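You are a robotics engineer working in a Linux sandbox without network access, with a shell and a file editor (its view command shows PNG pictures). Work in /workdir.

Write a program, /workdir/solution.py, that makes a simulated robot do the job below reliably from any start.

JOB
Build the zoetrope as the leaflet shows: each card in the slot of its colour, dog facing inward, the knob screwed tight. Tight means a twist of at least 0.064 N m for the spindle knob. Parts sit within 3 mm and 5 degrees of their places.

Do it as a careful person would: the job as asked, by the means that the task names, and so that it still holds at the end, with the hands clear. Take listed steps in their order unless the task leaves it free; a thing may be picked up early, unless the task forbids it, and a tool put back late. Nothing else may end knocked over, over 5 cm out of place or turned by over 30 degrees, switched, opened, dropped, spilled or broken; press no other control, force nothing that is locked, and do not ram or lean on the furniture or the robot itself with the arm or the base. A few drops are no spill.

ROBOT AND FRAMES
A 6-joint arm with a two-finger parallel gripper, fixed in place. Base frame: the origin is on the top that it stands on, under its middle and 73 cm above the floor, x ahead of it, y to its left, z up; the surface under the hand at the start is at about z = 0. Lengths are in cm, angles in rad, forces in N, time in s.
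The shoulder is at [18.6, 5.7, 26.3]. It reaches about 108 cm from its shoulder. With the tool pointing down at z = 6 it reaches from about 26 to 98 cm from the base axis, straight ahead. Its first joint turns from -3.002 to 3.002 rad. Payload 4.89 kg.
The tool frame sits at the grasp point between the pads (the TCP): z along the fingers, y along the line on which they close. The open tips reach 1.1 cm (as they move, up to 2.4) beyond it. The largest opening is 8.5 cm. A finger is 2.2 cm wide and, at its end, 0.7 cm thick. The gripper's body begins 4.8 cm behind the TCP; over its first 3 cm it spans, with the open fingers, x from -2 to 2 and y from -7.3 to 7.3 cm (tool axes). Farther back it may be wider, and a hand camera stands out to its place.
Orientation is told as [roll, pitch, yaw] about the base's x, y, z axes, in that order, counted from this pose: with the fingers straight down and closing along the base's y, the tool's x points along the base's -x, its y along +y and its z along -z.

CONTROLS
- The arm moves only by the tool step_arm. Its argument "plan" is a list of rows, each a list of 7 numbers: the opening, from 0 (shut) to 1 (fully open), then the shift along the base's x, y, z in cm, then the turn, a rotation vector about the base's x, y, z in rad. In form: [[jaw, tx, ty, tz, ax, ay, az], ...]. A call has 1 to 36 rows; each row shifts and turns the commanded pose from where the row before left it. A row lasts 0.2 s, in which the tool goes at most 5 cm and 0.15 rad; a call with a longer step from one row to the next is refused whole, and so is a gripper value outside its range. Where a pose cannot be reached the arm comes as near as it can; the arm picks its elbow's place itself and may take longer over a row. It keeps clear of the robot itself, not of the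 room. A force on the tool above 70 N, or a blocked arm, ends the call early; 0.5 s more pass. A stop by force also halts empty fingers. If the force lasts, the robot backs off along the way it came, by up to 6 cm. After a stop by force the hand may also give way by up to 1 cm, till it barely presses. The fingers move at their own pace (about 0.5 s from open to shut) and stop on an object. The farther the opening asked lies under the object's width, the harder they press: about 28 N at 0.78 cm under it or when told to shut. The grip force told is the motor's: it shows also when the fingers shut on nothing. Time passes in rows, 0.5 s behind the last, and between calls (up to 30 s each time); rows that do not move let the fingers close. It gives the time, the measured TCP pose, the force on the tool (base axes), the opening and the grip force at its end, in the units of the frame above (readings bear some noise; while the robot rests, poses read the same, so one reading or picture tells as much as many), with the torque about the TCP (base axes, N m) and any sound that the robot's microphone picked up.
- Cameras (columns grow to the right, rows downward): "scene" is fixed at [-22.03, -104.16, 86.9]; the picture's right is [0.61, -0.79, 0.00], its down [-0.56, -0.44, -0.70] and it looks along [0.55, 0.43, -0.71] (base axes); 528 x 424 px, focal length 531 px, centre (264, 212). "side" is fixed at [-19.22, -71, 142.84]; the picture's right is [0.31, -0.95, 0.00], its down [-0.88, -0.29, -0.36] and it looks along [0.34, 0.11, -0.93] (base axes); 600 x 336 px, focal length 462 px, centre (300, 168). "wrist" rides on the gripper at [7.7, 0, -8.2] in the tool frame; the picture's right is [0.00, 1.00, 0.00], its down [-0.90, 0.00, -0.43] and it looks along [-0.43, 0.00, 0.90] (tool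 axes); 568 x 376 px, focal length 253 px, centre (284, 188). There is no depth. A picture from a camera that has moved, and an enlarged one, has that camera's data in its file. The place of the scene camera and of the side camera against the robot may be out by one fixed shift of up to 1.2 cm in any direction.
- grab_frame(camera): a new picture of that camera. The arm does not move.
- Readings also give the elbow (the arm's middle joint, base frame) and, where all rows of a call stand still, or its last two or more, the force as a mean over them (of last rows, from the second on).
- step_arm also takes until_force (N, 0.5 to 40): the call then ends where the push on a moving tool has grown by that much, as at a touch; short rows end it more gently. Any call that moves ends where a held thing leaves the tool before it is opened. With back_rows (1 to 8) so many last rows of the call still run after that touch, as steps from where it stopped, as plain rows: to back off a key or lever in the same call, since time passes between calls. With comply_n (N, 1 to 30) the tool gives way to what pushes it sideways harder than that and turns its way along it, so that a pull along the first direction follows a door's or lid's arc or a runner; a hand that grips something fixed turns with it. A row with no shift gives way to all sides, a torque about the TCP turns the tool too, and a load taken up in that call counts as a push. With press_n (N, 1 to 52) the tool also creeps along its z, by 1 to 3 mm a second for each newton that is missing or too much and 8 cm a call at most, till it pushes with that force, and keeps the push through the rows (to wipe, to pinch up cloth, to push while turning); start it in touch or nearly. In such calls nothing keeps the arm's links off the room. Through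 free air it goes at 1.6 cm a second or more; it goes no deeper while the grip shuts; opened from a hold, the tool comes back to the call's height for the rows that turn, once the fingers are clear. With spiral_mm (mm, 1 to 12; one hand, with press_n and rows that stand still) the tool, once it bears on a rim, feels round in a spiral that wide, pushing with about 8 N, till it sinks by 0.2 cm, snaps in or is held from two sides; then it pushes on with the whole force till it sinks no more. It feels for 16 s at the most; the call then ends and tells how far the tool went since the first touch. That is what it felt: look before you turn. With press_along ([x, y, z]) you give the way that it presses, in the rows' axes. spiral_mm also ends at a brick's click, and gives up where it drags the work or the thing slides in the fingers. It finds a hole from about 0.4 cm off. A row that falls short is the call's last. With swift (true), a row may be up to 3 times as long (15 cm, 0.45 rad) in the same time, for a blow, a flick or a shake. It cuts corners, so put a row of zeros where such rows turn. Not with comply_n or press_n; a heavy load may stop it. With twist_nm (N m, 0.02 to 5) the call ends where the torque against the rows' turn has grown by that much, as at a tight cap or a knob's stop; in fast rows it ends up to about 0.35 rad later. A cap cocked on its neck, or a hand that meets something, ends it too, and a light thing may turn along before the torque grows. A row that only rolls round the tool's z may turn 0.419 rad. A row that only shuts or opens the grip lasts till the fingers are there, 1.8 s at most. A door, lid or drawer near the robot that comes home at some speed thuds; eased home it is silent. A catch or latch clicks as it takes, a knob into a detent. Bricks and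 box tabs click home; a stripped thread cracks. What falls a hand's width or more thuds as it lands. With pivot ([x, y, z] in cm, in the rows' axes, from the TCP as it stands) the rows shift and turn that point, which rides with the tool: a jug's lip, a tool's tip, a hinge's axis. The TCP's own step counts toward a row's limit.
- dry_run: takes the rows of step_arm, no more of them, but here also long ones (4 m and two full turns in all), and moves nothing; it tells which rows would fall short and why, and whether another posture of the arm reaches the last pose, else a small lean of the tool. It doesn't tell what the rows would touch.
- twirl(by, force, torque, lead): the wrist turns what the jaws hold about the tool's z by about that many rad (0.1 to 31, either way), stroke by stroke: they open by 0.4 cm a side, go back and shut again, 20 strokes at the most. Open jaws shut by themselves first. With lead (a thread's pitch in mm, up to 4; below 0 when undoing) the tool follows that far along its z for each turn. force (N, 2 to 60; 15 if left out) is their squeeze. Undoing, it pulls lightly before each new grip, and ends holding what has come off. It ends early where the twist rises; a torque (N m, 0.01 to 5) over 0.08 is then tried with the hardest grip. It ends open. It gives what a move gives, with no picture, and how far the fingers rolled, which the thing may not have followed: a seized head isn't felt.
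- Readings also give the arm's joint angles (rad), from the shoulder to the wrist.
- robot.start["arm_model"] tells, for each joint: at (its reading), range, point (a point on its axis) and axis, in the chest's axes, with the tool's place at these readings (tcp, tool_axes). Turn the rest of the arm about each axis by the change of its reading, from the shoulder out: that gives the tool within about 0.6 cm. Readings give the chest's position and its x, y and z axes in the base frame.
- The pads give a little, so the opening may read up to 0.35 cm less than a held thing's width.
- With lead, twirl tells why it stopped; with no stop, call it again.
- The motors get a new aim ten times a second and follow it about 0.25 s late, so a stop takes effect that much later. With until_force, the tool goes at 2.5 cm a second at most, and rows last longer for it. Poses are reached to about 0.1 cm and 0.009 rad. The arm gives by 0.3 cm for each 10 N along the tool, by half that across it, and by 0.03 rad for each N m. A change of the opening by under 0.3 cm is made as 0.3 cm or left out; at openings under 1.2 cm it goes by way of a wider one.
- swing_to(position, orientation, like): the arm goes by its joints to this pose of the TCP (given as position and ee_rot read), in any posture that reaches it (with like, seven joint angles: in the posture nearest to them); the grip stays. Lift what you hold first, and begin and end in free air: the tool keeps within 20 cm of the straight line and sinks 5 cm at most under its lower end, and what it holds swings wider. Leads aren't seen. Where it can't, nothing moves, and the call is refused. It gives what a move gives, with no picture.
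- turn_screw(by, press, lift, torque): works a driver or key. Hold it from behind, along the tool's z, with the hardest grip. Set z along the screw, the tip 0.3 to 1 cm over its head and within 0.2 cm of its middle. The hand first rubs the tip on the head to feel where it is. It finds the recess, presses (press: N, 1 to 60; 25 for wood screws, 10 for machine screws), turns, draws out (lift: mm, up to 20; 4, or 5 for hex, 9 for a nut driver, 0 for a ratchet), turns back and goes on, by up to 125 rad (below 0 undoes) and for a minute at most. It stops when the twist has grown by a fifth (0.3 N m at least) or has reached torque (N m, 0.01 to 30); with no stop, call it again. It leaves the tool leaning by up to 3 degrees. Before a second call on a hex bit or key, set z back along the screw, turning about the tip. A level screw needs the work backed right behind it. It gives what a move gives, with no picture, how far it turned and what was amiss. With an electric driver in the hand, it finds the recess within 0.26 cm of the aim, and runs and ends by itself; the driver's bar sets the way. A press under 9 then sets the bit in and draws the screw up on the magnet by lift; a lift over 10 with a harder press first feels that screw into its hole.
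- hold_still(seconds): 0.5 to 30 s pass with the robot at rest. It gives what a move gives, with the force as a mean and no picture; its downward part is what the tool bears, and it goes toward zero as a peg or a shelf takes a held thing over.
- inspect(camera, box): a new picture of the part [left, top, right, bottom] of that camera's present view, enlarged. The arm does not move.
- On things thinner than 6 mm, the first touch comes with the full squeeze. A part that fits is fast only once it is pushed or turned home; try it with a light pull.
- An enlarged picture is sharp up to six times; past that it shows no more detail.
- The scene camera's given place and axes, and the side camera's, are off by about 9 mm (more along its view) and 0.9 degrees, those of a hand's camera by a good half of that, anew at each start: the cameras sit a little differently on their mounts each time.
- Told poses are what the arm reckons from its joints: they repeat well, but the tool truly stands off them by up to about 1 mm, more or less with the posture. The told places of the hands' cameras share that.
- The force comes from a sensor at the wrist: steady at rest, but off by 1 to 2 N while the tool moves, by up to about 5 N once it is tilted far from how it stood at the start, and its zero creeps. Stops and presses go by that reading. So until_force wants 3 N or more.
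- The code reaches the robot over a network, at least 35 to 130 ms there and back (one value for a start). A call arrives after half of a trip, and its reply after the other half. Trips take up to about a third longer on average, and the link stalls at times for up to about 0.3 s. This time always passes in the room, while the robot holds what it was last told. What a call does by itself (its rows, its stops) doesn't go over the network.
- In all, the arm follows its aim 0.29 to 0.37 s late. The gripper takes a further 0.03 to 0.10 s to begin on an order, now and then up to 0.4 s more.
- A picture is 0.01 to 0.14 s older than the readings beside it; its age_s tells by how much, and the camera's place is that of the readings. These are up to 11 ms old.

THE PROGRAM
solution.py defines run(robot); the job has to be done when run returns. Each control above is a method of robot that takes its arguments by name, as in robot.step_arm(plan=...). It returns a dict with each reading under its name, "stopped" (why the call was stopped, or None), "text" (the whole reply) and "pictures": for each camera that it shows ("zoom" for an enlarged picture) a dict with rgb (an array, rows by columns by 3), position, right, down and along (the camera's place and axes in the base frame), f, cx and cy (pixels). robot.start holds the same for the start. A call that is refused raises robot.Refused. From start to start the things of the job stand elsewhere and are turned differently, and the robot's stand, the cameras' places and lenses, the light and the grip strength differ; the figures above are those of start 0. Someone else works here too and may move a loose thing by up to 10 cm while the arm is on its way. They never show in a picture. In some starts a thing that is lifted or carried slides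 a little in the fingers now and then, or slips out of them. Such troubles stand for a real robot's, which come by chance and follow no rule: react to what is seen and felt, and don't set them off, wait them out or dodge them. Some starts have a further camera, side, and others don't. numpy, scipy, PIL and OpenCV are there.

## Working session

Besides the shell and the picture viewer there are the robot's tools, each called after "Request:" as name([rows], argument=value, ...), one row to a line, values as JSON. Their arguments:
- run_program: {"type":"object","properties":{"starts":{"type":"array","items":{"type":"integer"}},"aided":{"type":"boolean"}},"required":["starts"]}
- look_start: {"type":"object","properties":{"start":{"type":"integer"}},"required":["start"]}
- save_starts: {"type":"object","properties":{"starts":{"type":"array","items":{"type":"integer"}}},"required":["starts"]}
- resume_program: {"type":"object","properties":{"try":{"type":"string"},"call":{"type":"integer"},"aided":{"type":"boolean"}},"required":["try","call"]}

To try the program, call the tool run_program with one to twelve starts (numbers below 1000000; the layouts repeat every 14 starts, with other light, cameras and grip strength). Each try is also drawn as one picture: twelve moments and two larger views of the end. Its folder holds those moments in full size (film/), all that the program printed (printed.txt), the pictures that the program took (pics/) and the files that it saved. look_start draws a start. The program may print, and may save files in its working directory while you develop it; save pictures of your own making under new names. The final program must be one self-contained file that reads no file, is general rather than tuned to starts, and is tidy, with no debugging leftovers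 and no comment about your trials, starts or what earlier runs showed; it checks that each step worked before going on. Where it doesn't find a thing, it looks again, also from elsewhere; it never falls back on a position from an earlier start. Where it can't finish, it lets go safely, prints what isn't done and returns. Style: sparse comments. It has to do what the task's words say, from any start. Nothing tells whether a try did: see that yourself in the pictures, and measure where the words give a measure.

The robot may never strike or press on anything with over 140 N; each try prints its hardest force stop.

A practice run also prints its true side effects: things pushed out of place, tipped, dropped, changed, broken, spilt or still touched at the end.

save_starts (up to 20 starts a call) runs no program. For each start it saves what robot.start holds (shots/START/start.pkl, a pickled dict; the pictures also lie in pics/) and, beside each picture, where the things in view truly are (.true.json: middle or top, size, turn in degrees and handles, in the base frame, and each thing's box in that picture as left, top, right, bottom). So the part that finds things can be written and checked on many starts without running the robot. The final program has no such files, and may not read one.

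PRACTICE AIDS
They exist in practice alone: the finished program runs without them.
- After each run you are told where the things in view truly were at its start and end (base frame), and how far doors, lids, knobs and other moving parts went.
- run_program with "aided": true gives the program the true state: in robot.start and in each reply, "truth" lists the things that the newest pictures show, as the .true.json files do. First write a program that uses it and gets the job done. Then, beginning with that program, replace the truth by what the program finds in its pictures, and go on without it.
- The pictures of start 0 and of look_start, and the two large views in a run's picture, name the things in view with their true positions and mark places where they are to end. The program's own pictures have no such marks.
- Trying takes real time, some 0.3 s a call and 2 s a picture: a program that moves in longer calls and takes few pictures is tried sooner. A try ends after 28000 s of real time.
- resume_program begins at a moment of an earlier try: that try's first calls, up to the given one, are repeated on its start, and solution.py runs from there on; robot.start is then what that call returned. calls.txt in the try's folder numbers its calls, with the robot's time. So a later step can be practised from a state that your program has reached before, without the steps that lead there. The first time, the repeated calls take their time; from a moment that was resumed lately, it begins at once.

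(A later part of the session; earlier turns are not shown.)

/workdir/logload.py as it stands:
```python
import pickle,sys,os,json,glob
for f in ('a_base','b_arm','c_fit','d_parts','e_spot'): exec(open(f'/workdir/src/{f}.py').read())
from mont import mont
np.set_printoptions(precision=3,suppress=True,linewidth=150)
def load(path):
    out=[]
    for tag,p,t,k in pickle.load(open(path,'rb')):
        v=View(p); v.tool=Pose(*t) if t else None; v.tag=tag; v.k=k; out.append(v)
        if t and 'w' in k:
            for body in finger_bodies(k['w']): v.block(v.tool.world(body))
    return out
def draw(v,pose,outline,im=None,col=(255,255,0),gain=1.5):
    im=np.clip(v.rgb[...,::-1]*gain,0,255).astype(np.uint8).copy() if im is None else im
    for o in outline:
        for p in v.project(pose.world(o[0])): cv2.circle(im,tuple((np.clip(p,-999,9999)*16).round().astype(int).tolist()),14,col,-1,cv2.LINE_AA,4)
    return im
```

Request:
run_program(starts=[66,67,68,69,70,71], aided=true)

```text
start 66: the program ran to its end; ended at 2504 s after 1734 calls; force stops 0; side effects: none; picture: runs/041_start66/film.png
truly, at the start (base frame, cm): zoetrope foot middle [35.8, -44.2, 4.1], turned 175.0 degrees; picture card middle [29.5, -31.7, 5.5], turned -90.0 degrees; picture card middle [34.8, -62.1, 5.5], turned -120.0 degrees; picture card middle [34.5, -23.8, 5.5], turned -90.0 degrees; picture card middle [35.2, -71.5, 5.5], turned -120.0 degrees; picture card middle [29.5, -23.7, 5.5], turned -90.0 degrees; picture card middle [39.2, -64.6, 5.5], turned -120.0 degrees; picture card middle [30.9, -69.0, 5.5], turned -120.0 degrees; picture card middle [34.5, -31.8, 5.5], turned -90.0 degrees; slotted turntable middle [36.6, -88.9, 1.4], turned 113.0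 degrees; rim ring middle [48.6, -16.9, 0.7], turned 87.0 degrees; bearing collar middle [23.2, -27.0, 0.9], turned 13.0 degrees; nylon washer middle [21.0, -62.8, 2.3], turned 92.0 degrees; nylon washer middle [21.2, -68.4, 2.3], turned 92.0 degrees; spindle knob middle [19.3, -47.2, 1.2], turned -45.0 degrees
truly, at the end (base frame, cm): zoetrope foot middle [35.8, -44.2, 4.1], turned 175.0 degrees; picture card middle [38.1, -38.0, 8.6], turned -20.0 degrees; picture card middle [41.8, -41.5, 8.6], turned -65.0 degrees; picture card middle [42.1, -46.5, 8.6], turned -110.0 degrees; picture card middle [38.6, -50.4, 8.6], turned -155.0 degrees; picture card middle [33.4, -50.6, 8.6], turned 160.0 degrees; picture card middle [29.5, -47.1, 8.6], turned 115.0 degrees; picture card middle [29.3, -41.9, 8.6], turned 70.0 degrees; picture card middle [32.9, -38.0, 8.6], turned 25.0 degrees; slotted turntable middle [35.7, -44.2, 5.5], turned -20.0 degrees; rim ring middle [35.5, -44.3, 12.4], turned 35.0 degrees; bearing collar middle [35.8, -44.2, 2.9], turned -99.0 degrees; nylon washer middle [35.8, -44.2, 3.9], turned -35.0 degrees; nylon washer middle [35.7, -44.2, 7.0], turned -3.0 degrees; spindle knob middle [19.3, -47.2, 1.2], turned -45.0 degrees; leaflet middle [56.3, -49.1, 13.3], turned -86.0 degrees
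The zoetrope is built.

start 67: the program ran to its end; ended at 601 s after 499 calls; force stops 0; side effects: none; picture: runs/041_start67/film.png
truly, at the start (base frame, cm): zoetrope foot middle [16.3, -49.6, 4.1], turned 99.0 degrees; picture card middle [37.2, -47.6, 5.5], turned -94.0 degrees; picture card middle [36.4, -69.8, 5.5], turned -97.0 degrees; picture card middle [42.7, -40.0, 5.5], turned -94.0 degrees; picture card middle [40.4, -78.4, 5.5], turned -97.0 degrees; picture card middle [37.7, -39.6, 5.5], turned -94.0 degrees; picture card middle [41.4, -70.4, 5.5], turned -97.0 degrees; picture card middle [35.5, -77.8, 5.5], turned -97.0 degrees; picture card middle [42.2, -47.9, 5.5], turned -94.0 degrees; slotted turntable middle [20.8, -98.5, 1.4], turned -175.0 degrees; rim ring middle [51.5, -21.9, 0.7], turned -132.0 degrees; bearing collar middle [23.2, -64.0, 0.9], turned -110.0 degrees; nylon washer middle [10.4, -72.1, 2.3], turned 85.0 degrees; nylon washer middle [9.9, -77.7, 2.3], turned 85.0 degrees; spindle knob middle [27.5, -37.4, 1.2], turned -151.0 degrees; card rack middle [40.0, -43.8, 1.5], turned -94.0 degrees
truly, at the end (base frame, cm): zoetrope foot middle [16.3, -49.6, 4.1], turned 99.0 degrees; picture card middle [1.1, -40.7, 3.9], turned 120.0 degrees; picture card middle [36.4, -69.8, 5.5], turned -97.0 degrees; picture card middle [42.7, -40.2, 5.5], turned -94.0 degrees; picture card middle [40.4, -78.4, 5.5], turned -97.0 degrees; picture card middle [37.7, -39.9, 5.5], turned -94.0 degrees; picture card middle [41.4, -70.4, 5.5], turned -97.0 degrees; picture card middle [35.5, -77.8, 5.5], turned -97.0 degrees; picture card middle [42.2, -48.2, 5.5], turned -94.0 degrees; slotted turntable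 middle [16.2, -49.6, 5.5], turned -163.0 degrees; rim ring middle [51.5, -21.9, 0.7], turned -132.0 degrees; bearing collar middle [16.3, -49.5, 2.9], turned -116.0 degrees; nylon washer middle [16.3, -49.6, 7.1], turned -27.0 degrees; nylon washer middle [16.3, -49.6, 4.0], turned 87.0 degrees; spindle knob middle [27.5, -37.4, 1.2], turned -151.0 degrees; peg block middle [10.2, -74.9, 1.3], turned -95.0 degrees
Not done: the red card, the orange card, the yellow card, the green card, the teal card, the blue card, the purple card, the pink card, the ring

start 68: the program ran to its end; ended at 853 s after 759 calls; force stops 0; side effects: none; picture: runs/041_start68/film.png
truly, at the start (base frame, cm): zoetrope foot middle [50.8, -31.4, 4.1], turned -49.0 degrees; picture card middle [44.1, -14.5, 5.5], turned -14.0 degrees; picture card middle [67.8, -25.0, 5.5], turned -50.0 degrees; picture card middle [37.6, -7.7, 5.5], turned -14.0 degrees; picture card middle [76.8, -27.8, 5.5], turned -50.0 degrees; picture card middle [36.3, -12.5, 5.5], turned -14.0 degrees; picture card middle [71.7, -21.7, 5.5], turned -50.0 degrees; picture card middle [73.0, -31.1, 5.5], turned -50.0 degrees; picture card middle [45.3, -9.7, 5.5], turned -14.0 degrees; slotted turntable middle [94.5, -46.1, 1.4], turned 64.0 degrees; rim ring middle [25.9, 7.9, 0.7], turned -79.0 degrees; bearing collar middle [34.9, -26.9, 0.9], turned -1.0 degrees; nylon washer middle [65.4, -38.7, 2.3], turned 127.0 degrees; nylon washer middle [68.8, -43.1, 2.3], turned 127.0 degrees; spindle knob middle [50.9, -5.3, 1.2], turned 123.0 degrees
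truly, at the end (base frame, cm): zoetrope foot middle [50.7, -31.4, 4.1], turned -49.0 degrees; picture card middle [51.7, -21.9, 2.5], turned -116.0 degrees; picture card middle [67.8, -25.0, 5.5], turned -50.0 degrees; picture card middle [37.6, -7.7, 5.5], turned -14.0 degrees; picture card middle [76.8, -27.8, 5.5], turned -50.0 degrees; picture card middle [36.3, -12.5, 5.5], turned -14.0 degrees; picture card middle [71.7, -21.7, 5.5], turned -50.0 degrees; picture card middle [73.0, -31.1, 5.5], turned -50.0 degrees; picture card middle [45.3, -9.7, 5.5], turned -14.0 degrees; slotted turntable middle [50.7, -31.4, 5.5], turned 66.0 degrees; rim ring middle [25.9, 7.9, 0.7], turned -79.0 degrees; nylon washer middle [50.7, -31.4, 7.1], turned 146.0 degrees; spindle knob middle [50.9, -5.3, 1.2], turned 123.0 degrees; peg block middle [67.1, -40.9, 1.3], turned -53.0 degrees
Not done: the red card, the orange card, the yellow card, the green card, the teal card, the blue card, the purple card, the pink card, the ring

start 69: the program ran to its end; ended at 707 s after 630 calls; force stops 0; side effects: none; picture: runs/041_start69/film.png
truly, at the start (base frame, cm): zoetrope foot middle [64.4, -28.7, 4.1], turned -179.0 degrees; picture card middle [59.7, -10.0, 5.5], turned -50.0 degrees; picture card middle [80.8, -33.6, 5.5], turned -51.0 degrees; picture card middle [58.4, -0.6, 5.5], turned -50.0 degrees; picture card middle [89.7, -36.7, 5.5], turned -51.0 degrees; picture card middle [54.6, -3.8, 5.5], turned -50.0 degrees; picture card middle [84.7, -30.5, 5.5], turned -51.0 degrees; picture card middle [85.8, -39.8, 5.5], turned -51.0 degrees; picture card middle [63.5, -6.8, 5.5], turned -50.0 degrees; slotted turntable middle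 [96.4, -51.4, 1.4], turned -137.0 degrees; rim ring middle [44.0, 10.4, 0.7], turned -41.0 degrees; bearing collar middle [57.5, -18.8, 0.9], turned -140.0 degrees; nylon washer middle [71.3, -44.1, 2.3], turned 105.0 degrees; nylon washer middle [72.7, -49.5, 2.3], turned 105.0 degrees; spindle knob middle [74.1, -17.4, 1.2], turned 41.0 degrees; card rack middle [59.1, -5.3, 1.5], turned -50.0 degrees
truly, at the end (base frame, cm): zoetrope foot middle [64.5, -28.7, 4.1], turned -179.0 degrees; picture card middle [59.7, -10.0, 5.5], turned -50.0 degrees; picture card middle [80.8, -33.6, 5.5], turned -51.0 degrees; picture card middle [58.4, -0.6, 5.5], turned -50.0 degrees; picture card middle [89.7, -36.7, 5.5], turned -51.0 degrees; picture card middle [54.6, -3.8, 5.5], turned -50.0 degrees; picture card middle [84.7, -30.5, 5.5], turned -51.0 degrees; picture card middle [85.8, -39.8, 5.5], turned -51.0 degrees; picture card middle [63.5, -6.8, 5.5], turned -50.0 degrees; slotted turntable middle [64.5, -28.7, 5.5], turned -116.0 degrees; rim ring middle [44.0, 10.4, 0.7], turned -41.0 degrees; bearing collar middle [64.5, -28.8, 2.9], turned -105.0 degrees; nylon washer middle [64.4, -28.7, 4.0], turned -14.0 degrees; nylon washer middle [70.5, -36.8, 0.2], turned -122.0 degrees; spindle knob middle [74.1, -17.4, 1.2], turned 41.0 degrees; peg block middle [72.0, -46.8, 1.3], turned -75.0 degrees
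Not done: the second washer, the knob, the red card, the orange card, the yellow card, the green card, the teal card, the blue card, the purple card, the pink card, the ring

start 70: the program ran to its end; ended at 610 s after 492 calls; force stops 0; side effects: none; picture: runs/041_start70/film.png
truly, at the start (base frame, cm): zoetrope foot middle [30.5, -55.3, 4.1], turned 112.0 degrees; picture card middle [34.9, -38.5, 5.5], turned -89.0 degrees; picture card middle [39.6, -68.7, 5.5], turned -90.0 degrees; picture card middle [39.7, -30.4, 5.5], turned -89.0 degrees; picture card middle [44.6, -76.7, 5.5], turned -90.0 degrees; picture card middle [34.7, -30.5, 5.5], turned -89.0 degrees; picture card middle [44.6, -68.7, 5.5], turned -90.0 degrees; picture card middle [39.6, -76.7, 5.5], turned -90.0 degrees; picture card middle [39.9, -38.4, 5.5], turned -89.0 degrees; slotted turntable middle [37.5, -93.0, 1.4], turned 8.0 degrees; rim ring middle [33.5, -13.5, 0.7], turned 114.0 degrees; bearing collar middle [17.6, -33.8, 0.9], turned -31.0 degrees; nylon washer middle [24.6, -74.5, 2.3], turned 55.0 degrees; nylon washer middle [21.4, -79.1, 2.3], turned 55.0 degrees; spindle knob middle [42.9, -60.7, 1.2], turned -108.0 degrees; card rack middle [37.3, -34.5, 1.5], turned -89.0 degrees
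truly, at the end (base frame, cm): zoetrope foot middle [30.4, -55.6, 4.1], turned 112.0 degrees; picture card middle [37.8, -45.1, 1.0], turned -141.0 degrees; picture card middle [39.6, -68.7, 5.5], turned -90.0 degrees; picture card middle [40.2, -29.4, 5.5], turned -87.0 degrees; picture card middle [44.6, -76.7, 5.5], turned -90.0 degrees; picture card middle [35.2, -29.7, 5.5], turned -87.0 degrees; picture card middle [44.6, -68.7, 5.5], turned -90.0 degrees; picture card middle [39.6, -76.7, 5.5], turned -90.0 degrees; picture card middle [40.8, -37.3, 5.5], turned -88.0 degrees; slotted turntable middle [30.4, -55.7, 5.5], turned 12.0 degrees; rim ring middle [33.5, -13.5, 0.7], turned 114.0 degrees; bearing collar middle [30.4, -55.6, 2.9], turned -10.0 degrees; nylon washer middle [30.5, -55.6, 4.0], turned 100.0 degrees; nylon washer middle [30.4, -55.7, 7.1], turned 12.0 degrees; spindle knob middle [42.9, -60.7, 1.2], turned -108.0 degrees; card rack middle [37.9, -33.5, 1.5], turned -88.0 degrees
Not done: the red card, the orange card, the yellow card, the green card, the teal card, the blue card, the purple card, the pink card, the ring

start 71: the program ran to its end; ended at 975 s after 734 calls; force stops 0; side effects: none; picture: runs/041_start71/film.png
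truly, at the start (base frame, cm): zoetrope foot middle [29.4, -48.2, 4.1], turned -11.0 degrees; picture card middle [24.7, -33.7, 5.5], turned -78.0 degrees; picture card middle [29.5, -64.4, 5.5], turned -77.0 degrees; picture card middle [27.9, -24.9, 5.5], turned -78.0 degrees; picture card middle [36.2, -71.1, 5.5], turned -77.0 degrees; picture card middle [23.0, -25.9, 5.5], turned -78.0 degrees; picture card middle [34.4, -63.3, 5.5], turned -77.0 degrees; picture card middle [31.3, -72.2, 5.5], turned -77.0 degrees; picture card middle [29.6, -32.7, 5.5], turned -78.0 degrees; slotted turntable middle [43.7, -89.9, 1.4], turned -118.0 degrees; rim ring middle [28.8, -7.1, 0.7], turned 178.0 degrees; bearing collar middle [45.5, -57.6, 0.9], turned -47.0 degrees; nylon washer middle [18.6, -66.2, 2.3], turned 102.0 degrees; nylon washer middle [19.7, -71.7, 2.3], turned 102.0 degrees; spindle knob middle [15.2, -59.5, 1.2], turned -63.0 degrees; leaflet middle [59.5, -51.0, 13.3], turned -91.0 degrees
truly, at the end (base frame, cm): zoetrope foot middle [29.4, -48.2, 4.1], turned -11.0 degrees; picture card middle [22.9, -46.2, 8.6], turned 73.0 degrees; picture card middle [27.6, -58.8, 3.2], turned 12.0 degrees; picture card middle [27.9, -23.5, 5.5], turned -80.0 degrees; picture card middle [36.2, -71.1, 5.5], turned -77.0 degrees; picture card middle [23.0, -24.4, 5.5], turned -79.0 degrees; picture card middle [34.3, -63.4, 5.5], turned -77.0 degrees; picture card middle [31.3, -72.2, 5.5], turned -77.0 degrees; picture card middle [29.3, -31.4, 5.5], turned -80.0 degrees; slotted turntable middle [29.4, -48.2, 5.5], turned 73.0 degrees; rim ring middle [28.8, -7.1, 0.7], turned 178.0 degrees; bearing collar middle [29.4, -48.2, 2.9], turned -115.0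 degrees; nylon washer middle [29.4, -48.2, 4.0], turned 110.0 degrees; nylon washer middle [29.4, -48.2, 7.1], turned -1.0 degrees; spindle knob middle [15.2, -59.5, 1.2], turned -63.0 degrees; card rack middle [32.8, -67.7, 1.5], turned -77.0 degrees
Not done: the orange card, the yellow card, the green card, the teal card, the blue card, the purple card, the pink card, the ring
```

```bash
cd /workdir; grep -E "NOTE after .* card|DROPPED|Trouble|Error|Not done|is built|fallen|edge grip|lifted [24]|limit" runs/041*/dev.txt | grep -v "it slipped" | sed 's/runs.041_//; s/dev.txt://' | cut -c1-200
```

```text
start66/[82 95s]    lifted 2.25 40.0
start66/[118 143s]    lifted 2.61 39.3
start66/[121 147s] DROPPED washer from [ 20.91 -62.84   2.1 ] at [ 20.91 -62.85  13.93]
start66/[150 183s]    lifted 2.49 40.0
start66/[153 188s] DROPPED washer from [ 21.06 -68.43   2.1 ] at [ 27.04 -58.48  14.02]
start66/[278 367s] Trouble with the first washer: the washer is not where it seemed to be
start66/[538 734s] Trouble with the first washer: the washer is not where it seemed to be
start66/[659 910s]    lifted 2.55 39.9
start66/[694 948s] Trouble with the turntable: the fingers met something on the way to the turntable
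start66/[723 986s]    lifted 2.61 40.3
start66/[774 1062s]    lifted 2.4 40.2
start66/[819 1117s] DROPPED red card from [ 29.44 -31.75   1.59] at [ 31.07 -35.    24.02]
start66/[825 1123s]    NOTE after red card | picture card [32.0, -33.3, 5.8] 42
start66/[834 1136s]    fallen (array([ 31.95, -33.21,   5.8 ]), array([ 0.  , -0.67,  0.74]))
start66/[835 1136s]    edge grip [ 33.33 -33.2    9.  ] [ 0.05 -0.   -1.  ] [-0.   -1.11  7.21]
start66/[870 1200s]    fallen (array([ 19.4 , -32.03,   0.1 ]), array([-0., -1.,  0.]))
start66/[871 1200s]    edge grip [ 18.24 -33.9    2.11] [ 0.  0. -1.] [-0.   -2.01  1.7 ]
start66/[894 1241s]    NOTE after red card | picture card [19.4, -32.2, 0.2] 90
start66/[894 1241s]    NOTE after red card | picture card [34.6, -23.8, 5.5] 0
start66/[894 1241s]    NOTE after red card | picture card [29.6, -23.7, 5.5] 0
start66/[894 1241s]    NOTE after red card | picture card [34.7, -31.8, 5.5] 3
start66/[903 1254s]    fallen (array([ 19.38, -32.16,   0.15]), array([-0.,  1.,  0.]))
start66/[904 1254s]    edge grip [ 19.38 -32.16   2.11] [ 0.  0. -1.] [-0.    1.95  3.9 ]
start66/[934 1318s]    fallen (array([  8.14, -43.64,   0.16]), array([-0.,  1.,  0.]))
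start66/[935 1318s]    edge grip [ 11.   -45.29   2.28] [-0.61  0.35 -0.71] [-0.    2.12  7.21]
start66/[969 1380s]    fallen (array([ 14.34, -29.01,   0.15]), array([ 0., -1.,  0.]))
start66/[971 1380s]    edge grip [ 15.45 -30.91   2.11] [-0.  0. -1.] [ 0.   -1.95  1.7 ]
start66/[1010 1459s]    fallen (array([  9.32, -42.49,   0.09]), array([-0.,  1.,  0.]))
start66/[1011 1459s]    edge grip [  9.31 -45.79   2.28] [ 0.    0.71 -0.71] [-0.    2.19  7.21]
start66/[1055 1532s]    fallen (array([ 16.49, -29.31,   4.01]), array([-0., -0.,  1.]))
start66/[1129 1636s] DROPPED orange card from [ 34.75 -62.11   1.61] at [ 34.75 -62.15  24.04]
start66/[1144 1656s]    fallen (array([ 34.76, -62.13,   5.57]), array([0., 0., 1.]))
start66/[1261 1808s] DROPPED green card from [ 35.12 -71.49   1.68] at [ 35.09 -71.52  23.95]
start66/[1276 1828s]    fallen (array([ 34.99, -71.46,   5.57]), array([-0.  , -0.08,  1.  ]))
start66/[1338 1914s] DROPPED teal card from [ 29.54 -23.76   1.59] at [ 31.45 -30.11  24.05]
start66/[1344 1921s]    NOTE after teal card | picture card [33.0, -21.3, 2.8] 90
start66/[1353 1934s]    fallen (array([ 32.93, -21.32,   2.78]), array([ 0.45, -0.89,  0.  ]))
start66/[1356 1934s]    edge grip [ 32.34 -19.59   4.1 ] [ 0.44  0.3  -0.84] [ 0.   -1.48  5.59]
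start66/[1392 1998s]    fallen (array([ 16.88, -35.93,   0.31]), array([-0.,  1.,  0.]))
start66/[1393 1998s]    edge grip [ 19.72 -34.22   2.28] [-0.61 -0.36 -0.71] [-0.    1.97  7.21]
start66/[1429 2068s]    fallen (array([  9.8 , -59.55,   0.19]), array([-0., -1., -0.]))
start66/[1430 2068s]    edge grip [  9.8  -62.85   2.28] [-0.    0.71 -0.71] [-0.   -2.09  7.21]
start66/[1451 2103s]    NOTE after teal card | picture card [9.9, -60.7, 0.2] 90
start66/[1460 2116s]    fallen (array([  9.77, -60.68,   0.13]), array([-0., -1., -0.]))
start66/[1461 2116s]    edge grip [  9.79 -63.99   2.28] [-0.    0.71 -0.71] [-0.   -2.14  7.21]
start66/[1496 2183s]    fallen (array([ 17.28, -35.22,   4.16]), array([-0.,  0.,  1.]))
start66/[1733 2503s] The zoetrope is built.
start67/[77 85s]    lifted 2.24 22.5
start67/[120 138s]    lifted 2.6 23.1
start67/[123 142s] DROPPED washer from [ 10.42 -72.1    2.1 ] at [ 10.41 -72.01  14.07]
start67/[152 176s]    lifted 2.6 22.5
start67/[155 180s] DROPPED washer from [  9.89 -77.67   2.1 ] at [ 12.47 -66.08  13.98]
start67/[193 228s]    lifted 2.6 22.5
start67/[258 286s]    lifted 2.72 23.0
start67/[304 355s]    lifted 2.4 22.8
start67/[354 413s] DROPPED red card from [ 37.17 -47.59   1.68] at [ 31.51 -48.13  23.98]
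start67/[360 419s]    NOTE after red card | picture card [34.5, -48.4, 2.2] 59
start67/[369 433s]    fallen (array([ 34.53, -48.39,   2.24]), array([-0.  , -0.84,  0.55]))
start67/[370 433s]    edge grip [ 34.2  -48.37   3.78] [ 0.21 -0.01 -0.98] [-0.   -1.46  4.47]
start67/[402 494s]    fallen (array([ 23.45, -64.85,   0.34]), array([ 0., -1.,  0.]))
start67/[403 494s]    edge grip [ 23.46 -68.16   2.28] [-0.    0.71 -0.71] [ 0.   -1.94  7.21]
start67/[446 560s]    fallen (array([  0.95, -40.73,   3.76]), array([ 0., -0.,  1.]))
start67/[447 560s] Trouble with the red card: the red card is out of reach
start67/[462 572s]    fallen (array([  1.02, -40.76,   3.85]), array([ 0., -0.,  1.]))
start67/[463 572s] Trouble with the red card: the red card is out of reach
start67/[478 584s]    fallen (array([  0.96, -40.75,   3.79]), array([-0.,  0.,  1.]))
start67/[479 584s] Trouble with the red card: the red card is out of reach
start67/[494 595s]    fallen (array([  0.95, -40.73,   3.79]), array([ 0., -0.,  1.]))
start67/[495 595s] Trouble with the red card: the red card is out of reach
start67/[498 600s] Not done: the red card, the orange card, the yellow card, the green card, the teal card, the blue card, the purple card, the pink card, the ring
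start68/[78 83s]    lifted 2.19 42.3
start68/[121 133s]    lifted 2.57 41.8
start68/[124 137s] DROPPED washer from [ 65.38 -38.69   2.1 ] at [ 65.46 -38.66  13.93]
start68/[153 169s]    lifted 2.57 41.7
start68/[156 174s] DROPPED washer from [ 68.8  -43.13   2.1 ] at [ 61.04 -38.18  14.1 ]
start68/[185 206s]    lifted 2.57 41.9
start68/[251 261s]    lifted 2.75 41.3
start68/[295 323s]    lifted 2.51 42.0
start68/[344 377s] DROPPED red card from [ 44.08 -14.48   1.66] at [ 46.69 -21.11  24.06]
start68/[350 382s]    NOTE after red card | picture card [51.7, -21.9, 2.5] 90
start68/[359 395s]    fallen None
start68/[441 490s] Trouble with the red card: the red card is nowhere to be seen
start68/[602 679s] Trouble with the red card: the red card is nowhere to be seen
start68/[665 745s] Trouble with the red card: the red card is out of reach
start68/[756 849s] Trouble with the red card: the red card is nowhere to be seen
start68/[759 853s] Not done: the red card, the orange card, the yellow card, the green card, the teal card, the blue card, the purple card, the pink card, the ring
start69/[78 86s]    lifted 2.28 22.0
start69/[117 135s]    lifted 2.52 21.6
start69/[120 139s] DROPPED washer from [ 71.24 -44.11   2.1 ] at [ 71.21 -44.11  13.95]
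start69/[149 175s]    lifted 2.6 22.1
start69/[152 179s] DROPPED washer from [ 72.66 -49.51   2.1 ] at [ 69.02 -40.38  13.95]
start69/[186 229s]    lifted 2.48 22.1
start69/[322 310s]    lifted 2.6 21.5
start69/[390 402s] Trouble with the second washer: the washer is not to be made out from close by
start69/[447 475s] Trouble with the second washer: the washer is not to be made out from close by
start69/[504 547s] Trouble with the second washer: the washer is not to be made out from close by
start69/[561 620s] Trouble with the second washer: the washer is not to be made out from close by
start69/[618 692s] Trouble with the second washer: the washer is not to be made out from close by
start69/[629 705s] Not done: the second washer, the knob, the red card, the orange card, the yellow card, the green card, the teal card, the blue card, the purple card, the pink card, the ring
start70/[90 100s]    lifted 2.24 44.9
start70/[176 201s]    lifted 2.56 44.5
start70/[179 206s] DROPPED washer from [ 24.55 -74.52   2.1 ] at [ 24.58 -74.52  14.03]
start70/[204 236s]    lifted 2.6 45.0
start70/[207 241s] DROPPED washer from [ 21.36 -79.13   2.1 ] at [ 25.44 -68.48  14.06]
start70/[236 276s]    lifted 2.56 44.9
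start70/[296 328s]    lifted 2.76 44.4
start70/[341 395s]    lifted 2.6 44.0
start70/[393 455s] DROPPED red card from [ 34.84 -38.5    1.63] at [ 33.18 -45.09  24.  ]
start70/[399 461s]    NOTE after red card | picture card [33.6, -44.7, 5.6] 31
start70/[408 474s]    fallen (array([ 33.62, -44.76,   5.54]), array([0.5 , 0.09, 0.86]))
start70/[409 474s]    edge grip [ 34.13 -46.71   8.63] [-0.36  0.54 -0.76] [ 0.   -0.61  7.54]
start70/[417 493s] Trouble with the red card: the fingers met something on the way to the red card
start70/[430 509s]    fallen (array([ 33.73, -44.07,   5.27]), array([0.62, 0.2 , 0.76]))
start70/[431 509s]    edge grip [ 32.67 -45.95   8.01] [ 0.67  0.29 -0.68] [0.   1.11 7.21]
start70/[438 527s] Trouble with the red card: the fingers met something on the way to the red card
start70/[451 543s]    fallen (array([ 37.35, -45.18,   1.05]), array([ 0.15,  0.98, -0.13]))
start70/[452 543s]    edge grip [ 35.43 -43.57   2.85] [ 0.25 -0.04 -0.97] [-0.    1.48  1.19]
start70/[464 568s] Trouble with the red card: the fingers met something on the way to the red card
start70/[477 585s]    fallen (array([ 37.5 , -45.17,   0.95]), array([-0.12, -0.98, -0.12]))
start70/[478 585s]    edge grip [ 36.   -43.85   2.76] [ 0.01  0.17 -0.98] [-0.   -1.57  1.7 ]
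start70/[487 603s] Trouble with the red card: the fingers met something on the way to the red card
start70/[491 608s] Not done: the red card, the orange card, the yellow card, the green card, the teal card, the blue card, the purple card, the pink card, the ring
start71/[74 79s]    lifted 2.3 33.3
start71/[102 114s]    lifted 2.54 32.9
start71/[105 118s] DROPPED washer from [ 18.59 -66.24   2.1 ] at [ 18.59 -66.24  13.98]
start71/[130 148s]    lifted 2.54 32.5
start71/[133 152s] DROPPED washer from [ 19.76 -71.74   2.1 ] at [ 24.   -61.24  13.89]
start71/[162 186s]    lifted 2.46 33.0
start71/[220 234s]    lifted 2.81 33.0
start71/[262 297s]    lifted 2.57 32.4
start71/[335 377s] DROPPED red card from [ 24.69 -33.7    1.69] at [ 26.51 -39.06  24.  ]
start71/[341 382s]    NOTE after red card | picture card [26.2, -38.4, 6.5] 26
start71/[350 396s]    fallen (array([ 26.19, -38.4 ,   6.45]), array([0.41, 0.12, 0.91]))
start71/[351 396s]    edge grip [ 26.59 -39.95   9.86] [-0.1   0.41 -0.91] [ 0.   -0.    7.67]
start71/[361 415s] Trouble with the red card: the fingers met something on the way to the red card
start71/[374 430s]    fallen (array([ 26.2 , -38.1 ,   6.22]), array([0.52, 0.19, 0.83]))
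start71/[375 430s]    edge grip [ 26.13 -40.02   9.38] [ 0.25  0.48 -0.84] [-0.    0.61  7.54]
start71/[393 465s]    NOTE after red card | picture card [27.1, -36.9, 2.0] 118
start71/[393 465s]    NOTE after red card | picture card [27.9, -23.5, 5.5] 0
start71/[393 465s]    NOTE after red card | picture card [23.0, -24.4, 5.5] 0
start71/[393 465s]    NOTE after red card | picture card [29.3, -31.4, 5.5] 0
start71/[402 478s]    fallen (array([ 27.1 , -36.89,   2.01]), array([-0.  ,  0.88, -0.48]))
start71/[403 478s]    edge grip [ 27.22 -37.14   3.55] [-0.07  0.15 -0.99] [-0.    1.48  3.39]
start71/[420 510s]    lifted 4.99 18.4
start71/[439 543s]    fallen (array([ 12.62, -42.13,   0.36]), array([ 0., -1.,  0.]))
start71/[440 543s]    edge grip [ 12.63 -45.44   2.28] [-0.    0.71 -0.71] [ 0.   -1.92  7.21]
start71/[454 571s]    lifted 4.99 17.5
start71/[475 607s]    fallen (array([  0.91, -57.08,   0.28]), array([0., 1., 0.]))
start71/[477 607s]    edge grip [  2.81 -55.96   2.11] [-0. -0. -1.] [0.   1.83 1.7 ]
start71/[497 636s]    lifted 4.99 18.0
start71/[519 678s]    fallen (array([ 13.83, -41.55,   0.33]), array([-0., -1.,  0.]))
start71/[520 678s]    edge grip [ 12.17 -44.41   2.28] [ 0.36  0.61 -0.71] [-0.   -1.95  7.21]
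start71/[535 707s]    lifted 4.99 18.1
start71/[552 739s]    fallen (array([  4.58, -53.73,   3.99]), array([-0., -0.,  1.]))
start71/[618 823s] DROPPED orange card from [ 29.51 -64.35   1.68] at [ 29.37 -58.31  24.08]
start71/[624 828s]    NOTE after orange card | picture card [27.4, -58.8, 3.3] 38
start71/[633 841s]    fallen (array([ 27.16, -58.84,   3.1 ]), array([-0.  ,  0.58,  0.81]))
start71/[634 841s]    edge grip [ 26.97 -57.83   6.43] [-0.03  0.16 -0.99] [0.   1.11 7.21]
start71/[644 859s] Trouble with the orange card: the fingers met something on the way to the orange card
start71/[657 877s]    fallen (array([ 27.63, -58.8 ,   3.14]), array([0.  , 0.58, 0.82]))
start71/[658 877s]    edge grip [ 27.28 -57.25   6.47] [ 0.05 -0.21 -0.98] [0.   0.61 7.54]
start71/[668 895s] Trouble with the orange card: the fingers met something on the way to the orange card
start71/[681 913s]    fallen (array([ 27.59, -58.83,   3.04]), array([0.  , 0.57, 0.82]))
start71/[682 913s]    edge grip [ 27.51 -58.46   6.15] [-0.12  0.55 -0.83] [-0.    1.46  6.67]
start71/[701 932s] Trouble with the orange card: the fingers met something on the way to the orange card
start71/[714 950s]    fallen (array([ 27.59, -58.83,   3.16]), array([-0.  , -0.58,  0.82]))
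start71/[715 950s]    edge grip [ 27.77 -59.67   4.46] [-0.11  0.54 -0.83] [ 0.   -1.46  4.47]
start71/[729 968s] Trouble with the orange card: the fingers met something on the way to the orange card
start71/[733 974s] Not done: the orange card, the yellow card, the green card, the teal card, the blue card, the purple card, the pink card, the ring
```

```bash
cd /workdir; sed -n '/second washer/q;p' runs/041_start69/dev.txt | tail -42 | cut -c1-160; cat lv.py
```

```text
[203 253s]      fit foot_shape [ 64.39 -28.72   0.  ] q=1.00
[204 253s]      fit washer_shape [ 64.4 -28.7   3.8] q=0.76
[204 253s]    threaded washer True
[204 253s]  > thread turntable 4.1
[213 256s]    located turntable [ 96.39 -51.55   0.  ] -48
[249 256s]    grip None
[268 256s]    grip (array([ 90.61, -47.85,   5.08]), 2.85, array([ 0.21, -0.29]))
[270 266s]      fit sector_shape [ 96.32 -51.44  -0.  ] q=1.00
[270 266s]  > draw_near [ 96.32 -51.44  -0.  ] [ 90.54 -47.75   5.08]
[273 274s]    ! ['stopped in row 9: the force on the tool changed by as much as was aske'] [90.62, -47.69, 4.45] F [-2.8, -0.2, 0.2] w 0.0
[283 286s]    located turntable [ 93.19 -53.15   0.  ] -45
[309 286s]    grip (array([ 92.25, -52.76,   3.59]), -2.85, array([ 0.42, -0.17]))
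[312 295s]      fit sector_shape [ 92.99 -53.14  -0.02] q=1.00
[312 295s]  > take turntable [ 92.99 -53.14  -0.02] [ 92.04 -52.75   3.59]
[322 310s]    lifted 2.6 21.5
[326 316s]      fit <lambda> [ 64.07 -28.6   11.93] q=1.00
[326 316s]      hold change [-0.   -0.   -0.01] [-0.03 -0.03  0.41] w 2.6
[326 316s]      truth slotted turntable [ 0.07  0.03 -0.02] tilt 0 mine 0.2
[335 329s]      lower 7.4 True 7.44 [-2.1  0.9 -1. ]
[336 332s]      lower 4.6 True 4.6 [-2.   0.9 -1.8]
[337 334s]    ! ['stopped in row 10: the force on the tool changed by as much as was ask'] [63.36, -28.58, 7.74] F [-1.8, 1.1, 0.4] w 2.6
[337 334s]      lower 3.1 False 4.1 [-1.8  1.1  0.4]
[342 343s]      fit sector_shape [ 64.42 -28.71   4.09] q=1.00
[343 343s]      fit sector_shape [ 64.42 -28.72   4.1 ] q=1.00
[343 343s]    threaded turntable True
[343 343s]  > thread washer 6.9
[349 350s]    located washer [ 70.33 -37.32   2.1 ] 0
[350 350s]    grip (array([ 70.33, -37.32,   4.2 ]), -0.28, array([0., 0.]))
[353 357s]      fit washer_shape [ 69.62 -37.01   2.1 ] q=0.12
[354 357s]      fit washer_shape [ 70.47 -36.77   0.  ] q=0.33
[361 365s]    located washer [ 70.36 -37.34   2.1 ] 0
[362 365s]    grip (array([ 70.36, -37.34,   4.2 ]), -0.28, array([0., 0.]))
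[365 372s]      fit washer_shape [ 69.73 -37.     2.1 ] q=0.12
[366 372s]      fit washer_shape [ 70.49 -36.77   0.  ] q=0.31
[373 380s]    located washer [ 70.32 -37.34   2.1 ] 0
[374 380s]    grip (array([ 70.32, -37.34,   4.2 ]), -0.28, array([0., 0.]))
[377 387s]      fit washer_shape [ 69.77 -36.95   2.1 ] q=0.09
[378 387s]      fit washer_shape [ 70.5  -36.76   0.  ] q=0.32
[385 394s]    located washer [ 70.31 -37.35   2.1 ] 0
[386 394s]    grip (array([ 70.31, -37.35,   4.2 ]), -0.28, array([0., 0.]))
[389 402s]      fit washer_shape [ 69.52 -37.01   2.1 ] q=0.11
[390 402s]      fit washer_shape [ 70.47 -36.77   0.  ] q=0.33
# usage: lv.py run out cols call1 call2 ... | tag:xyz  (draws fits)
from logload import *
run,out,cols=sys.argv[1:4]
V=load(glob.glob(f'runs/{run}*/log.pkl')[0])
sel=[]
for a in sys.argv[4:]:
    if a=='list':
        for v in V: print(v.k['call'],v.tag,[round(f[0],2) for f in v.k['fits']])
    elif a.startswith('tag:'): sel+=[v for v in V if v.tag.startswith(a[4:])]
    elif '-' in a:
        lo,hi=map(int,a.split('-')); sel+=[v for v in V if lo<=v.k['call']<=hi]
    else: sel+=[min(V,key=lambda v:abs(v.k['call']-int(a)))]
ims=[]
for v in sel:
    im=np.clip(v.rgb[...,::-1]*1.3,0,255).astype(np.uint8).copy()
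    if not os.environ.get('RAW'):
      for (q,pts),col in zip(v.k['fits'],[(255,255,0),(0,255,255),(255,0,255),(0,255,0)]*9):
        for p in v.project(pts): cv2.circle(im,tuple((np.clip(p,-999,9999)*16).round().astype(int).tolist()),14,col,-1,cv2.LINE_AA,4)
    im=cv2.resize(im,(568,376))
    cv2.putText(im,f"{v.k['call']} {v.tag[:34]} {[round(f[0],2) for f in v.k['fits']][:4]}",(4,14),0,0.45,(255,255,255),1,cv2.LINE_AA)
    ims.append(im)
if ims: mont(ims,int(cols),out)
```

```bash
cd /workdir; awk -F'[][ ]' '$2>=150 && $2<=300' runs/041_start66/dev.txt | cut -c1-160 | head -60
```

```text
[150 183s]    lifted 2.49 40.0
[152 186s]    ! ['heard: thud'] [27.04, -58.48, 14.02] F [-0.6, -0.2, 0.3] w 2.97
[153 188s] DROPPED washer from [ 21.06 -68.43   2.1 ] at [ 27.04 -58.48  14.02]
[153 188s] Trouble with the first washer: it slipped out of the fingers
[159 194s]    NOTE after washer | nylon washer [26.3, -63.2, 0.2] 0
[159 194s]    NOTE after washer | nylon washer [25.9, -60.5, 0.2] 0
[161 196s]      fit foot_shape [ 35.73 -44.22   0.  ] q=0.97
[162 196s]      fit washer_shape [ 35.82 -44.33   3.8 ] q=0.18
[164 200s]      fit foot_shape [ 35.67 -44.23   0.  ] q=0.86
[165 200s]      fit washer_shape [ 35.79 -44.12   3.8 ] q=0.26
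[165 200s]    threaded washer False
[165 200s]  > thread washer 3.8
[189 236s]  > search washer
[189 236s]  > survey
[245 315s]  > search washer
[245 315s]  > survey
[278 367s] Trouble with the first washer: the washer is not where it seemed to be
[283 375s]      fit foot_shape [ 35.69 -44.21   0.  ] q=1.00
[284 375s]      fit washer_shape [ 35.79 -44.33   3.8 ] q=0.19
[286 379s]      fit foot_shape [ 35.71 -44.24   0.  ] q=0.93
[287 379s]      fit washer_shape [ 35.8  -44.12   3.8 ] q=0.27
[287 379s]    threaded washer False
[287 379s]  > thread washer 3.8
[287 379s]  > search washer
[287 379s]  > survey
```

```bash
cd /workdir; python lv.py 041_start69 /tmp/a.png 3 349 353 354; python lv.py 041_start66 /tmp/b.png 3 166-200
```

```text
(no output)
```

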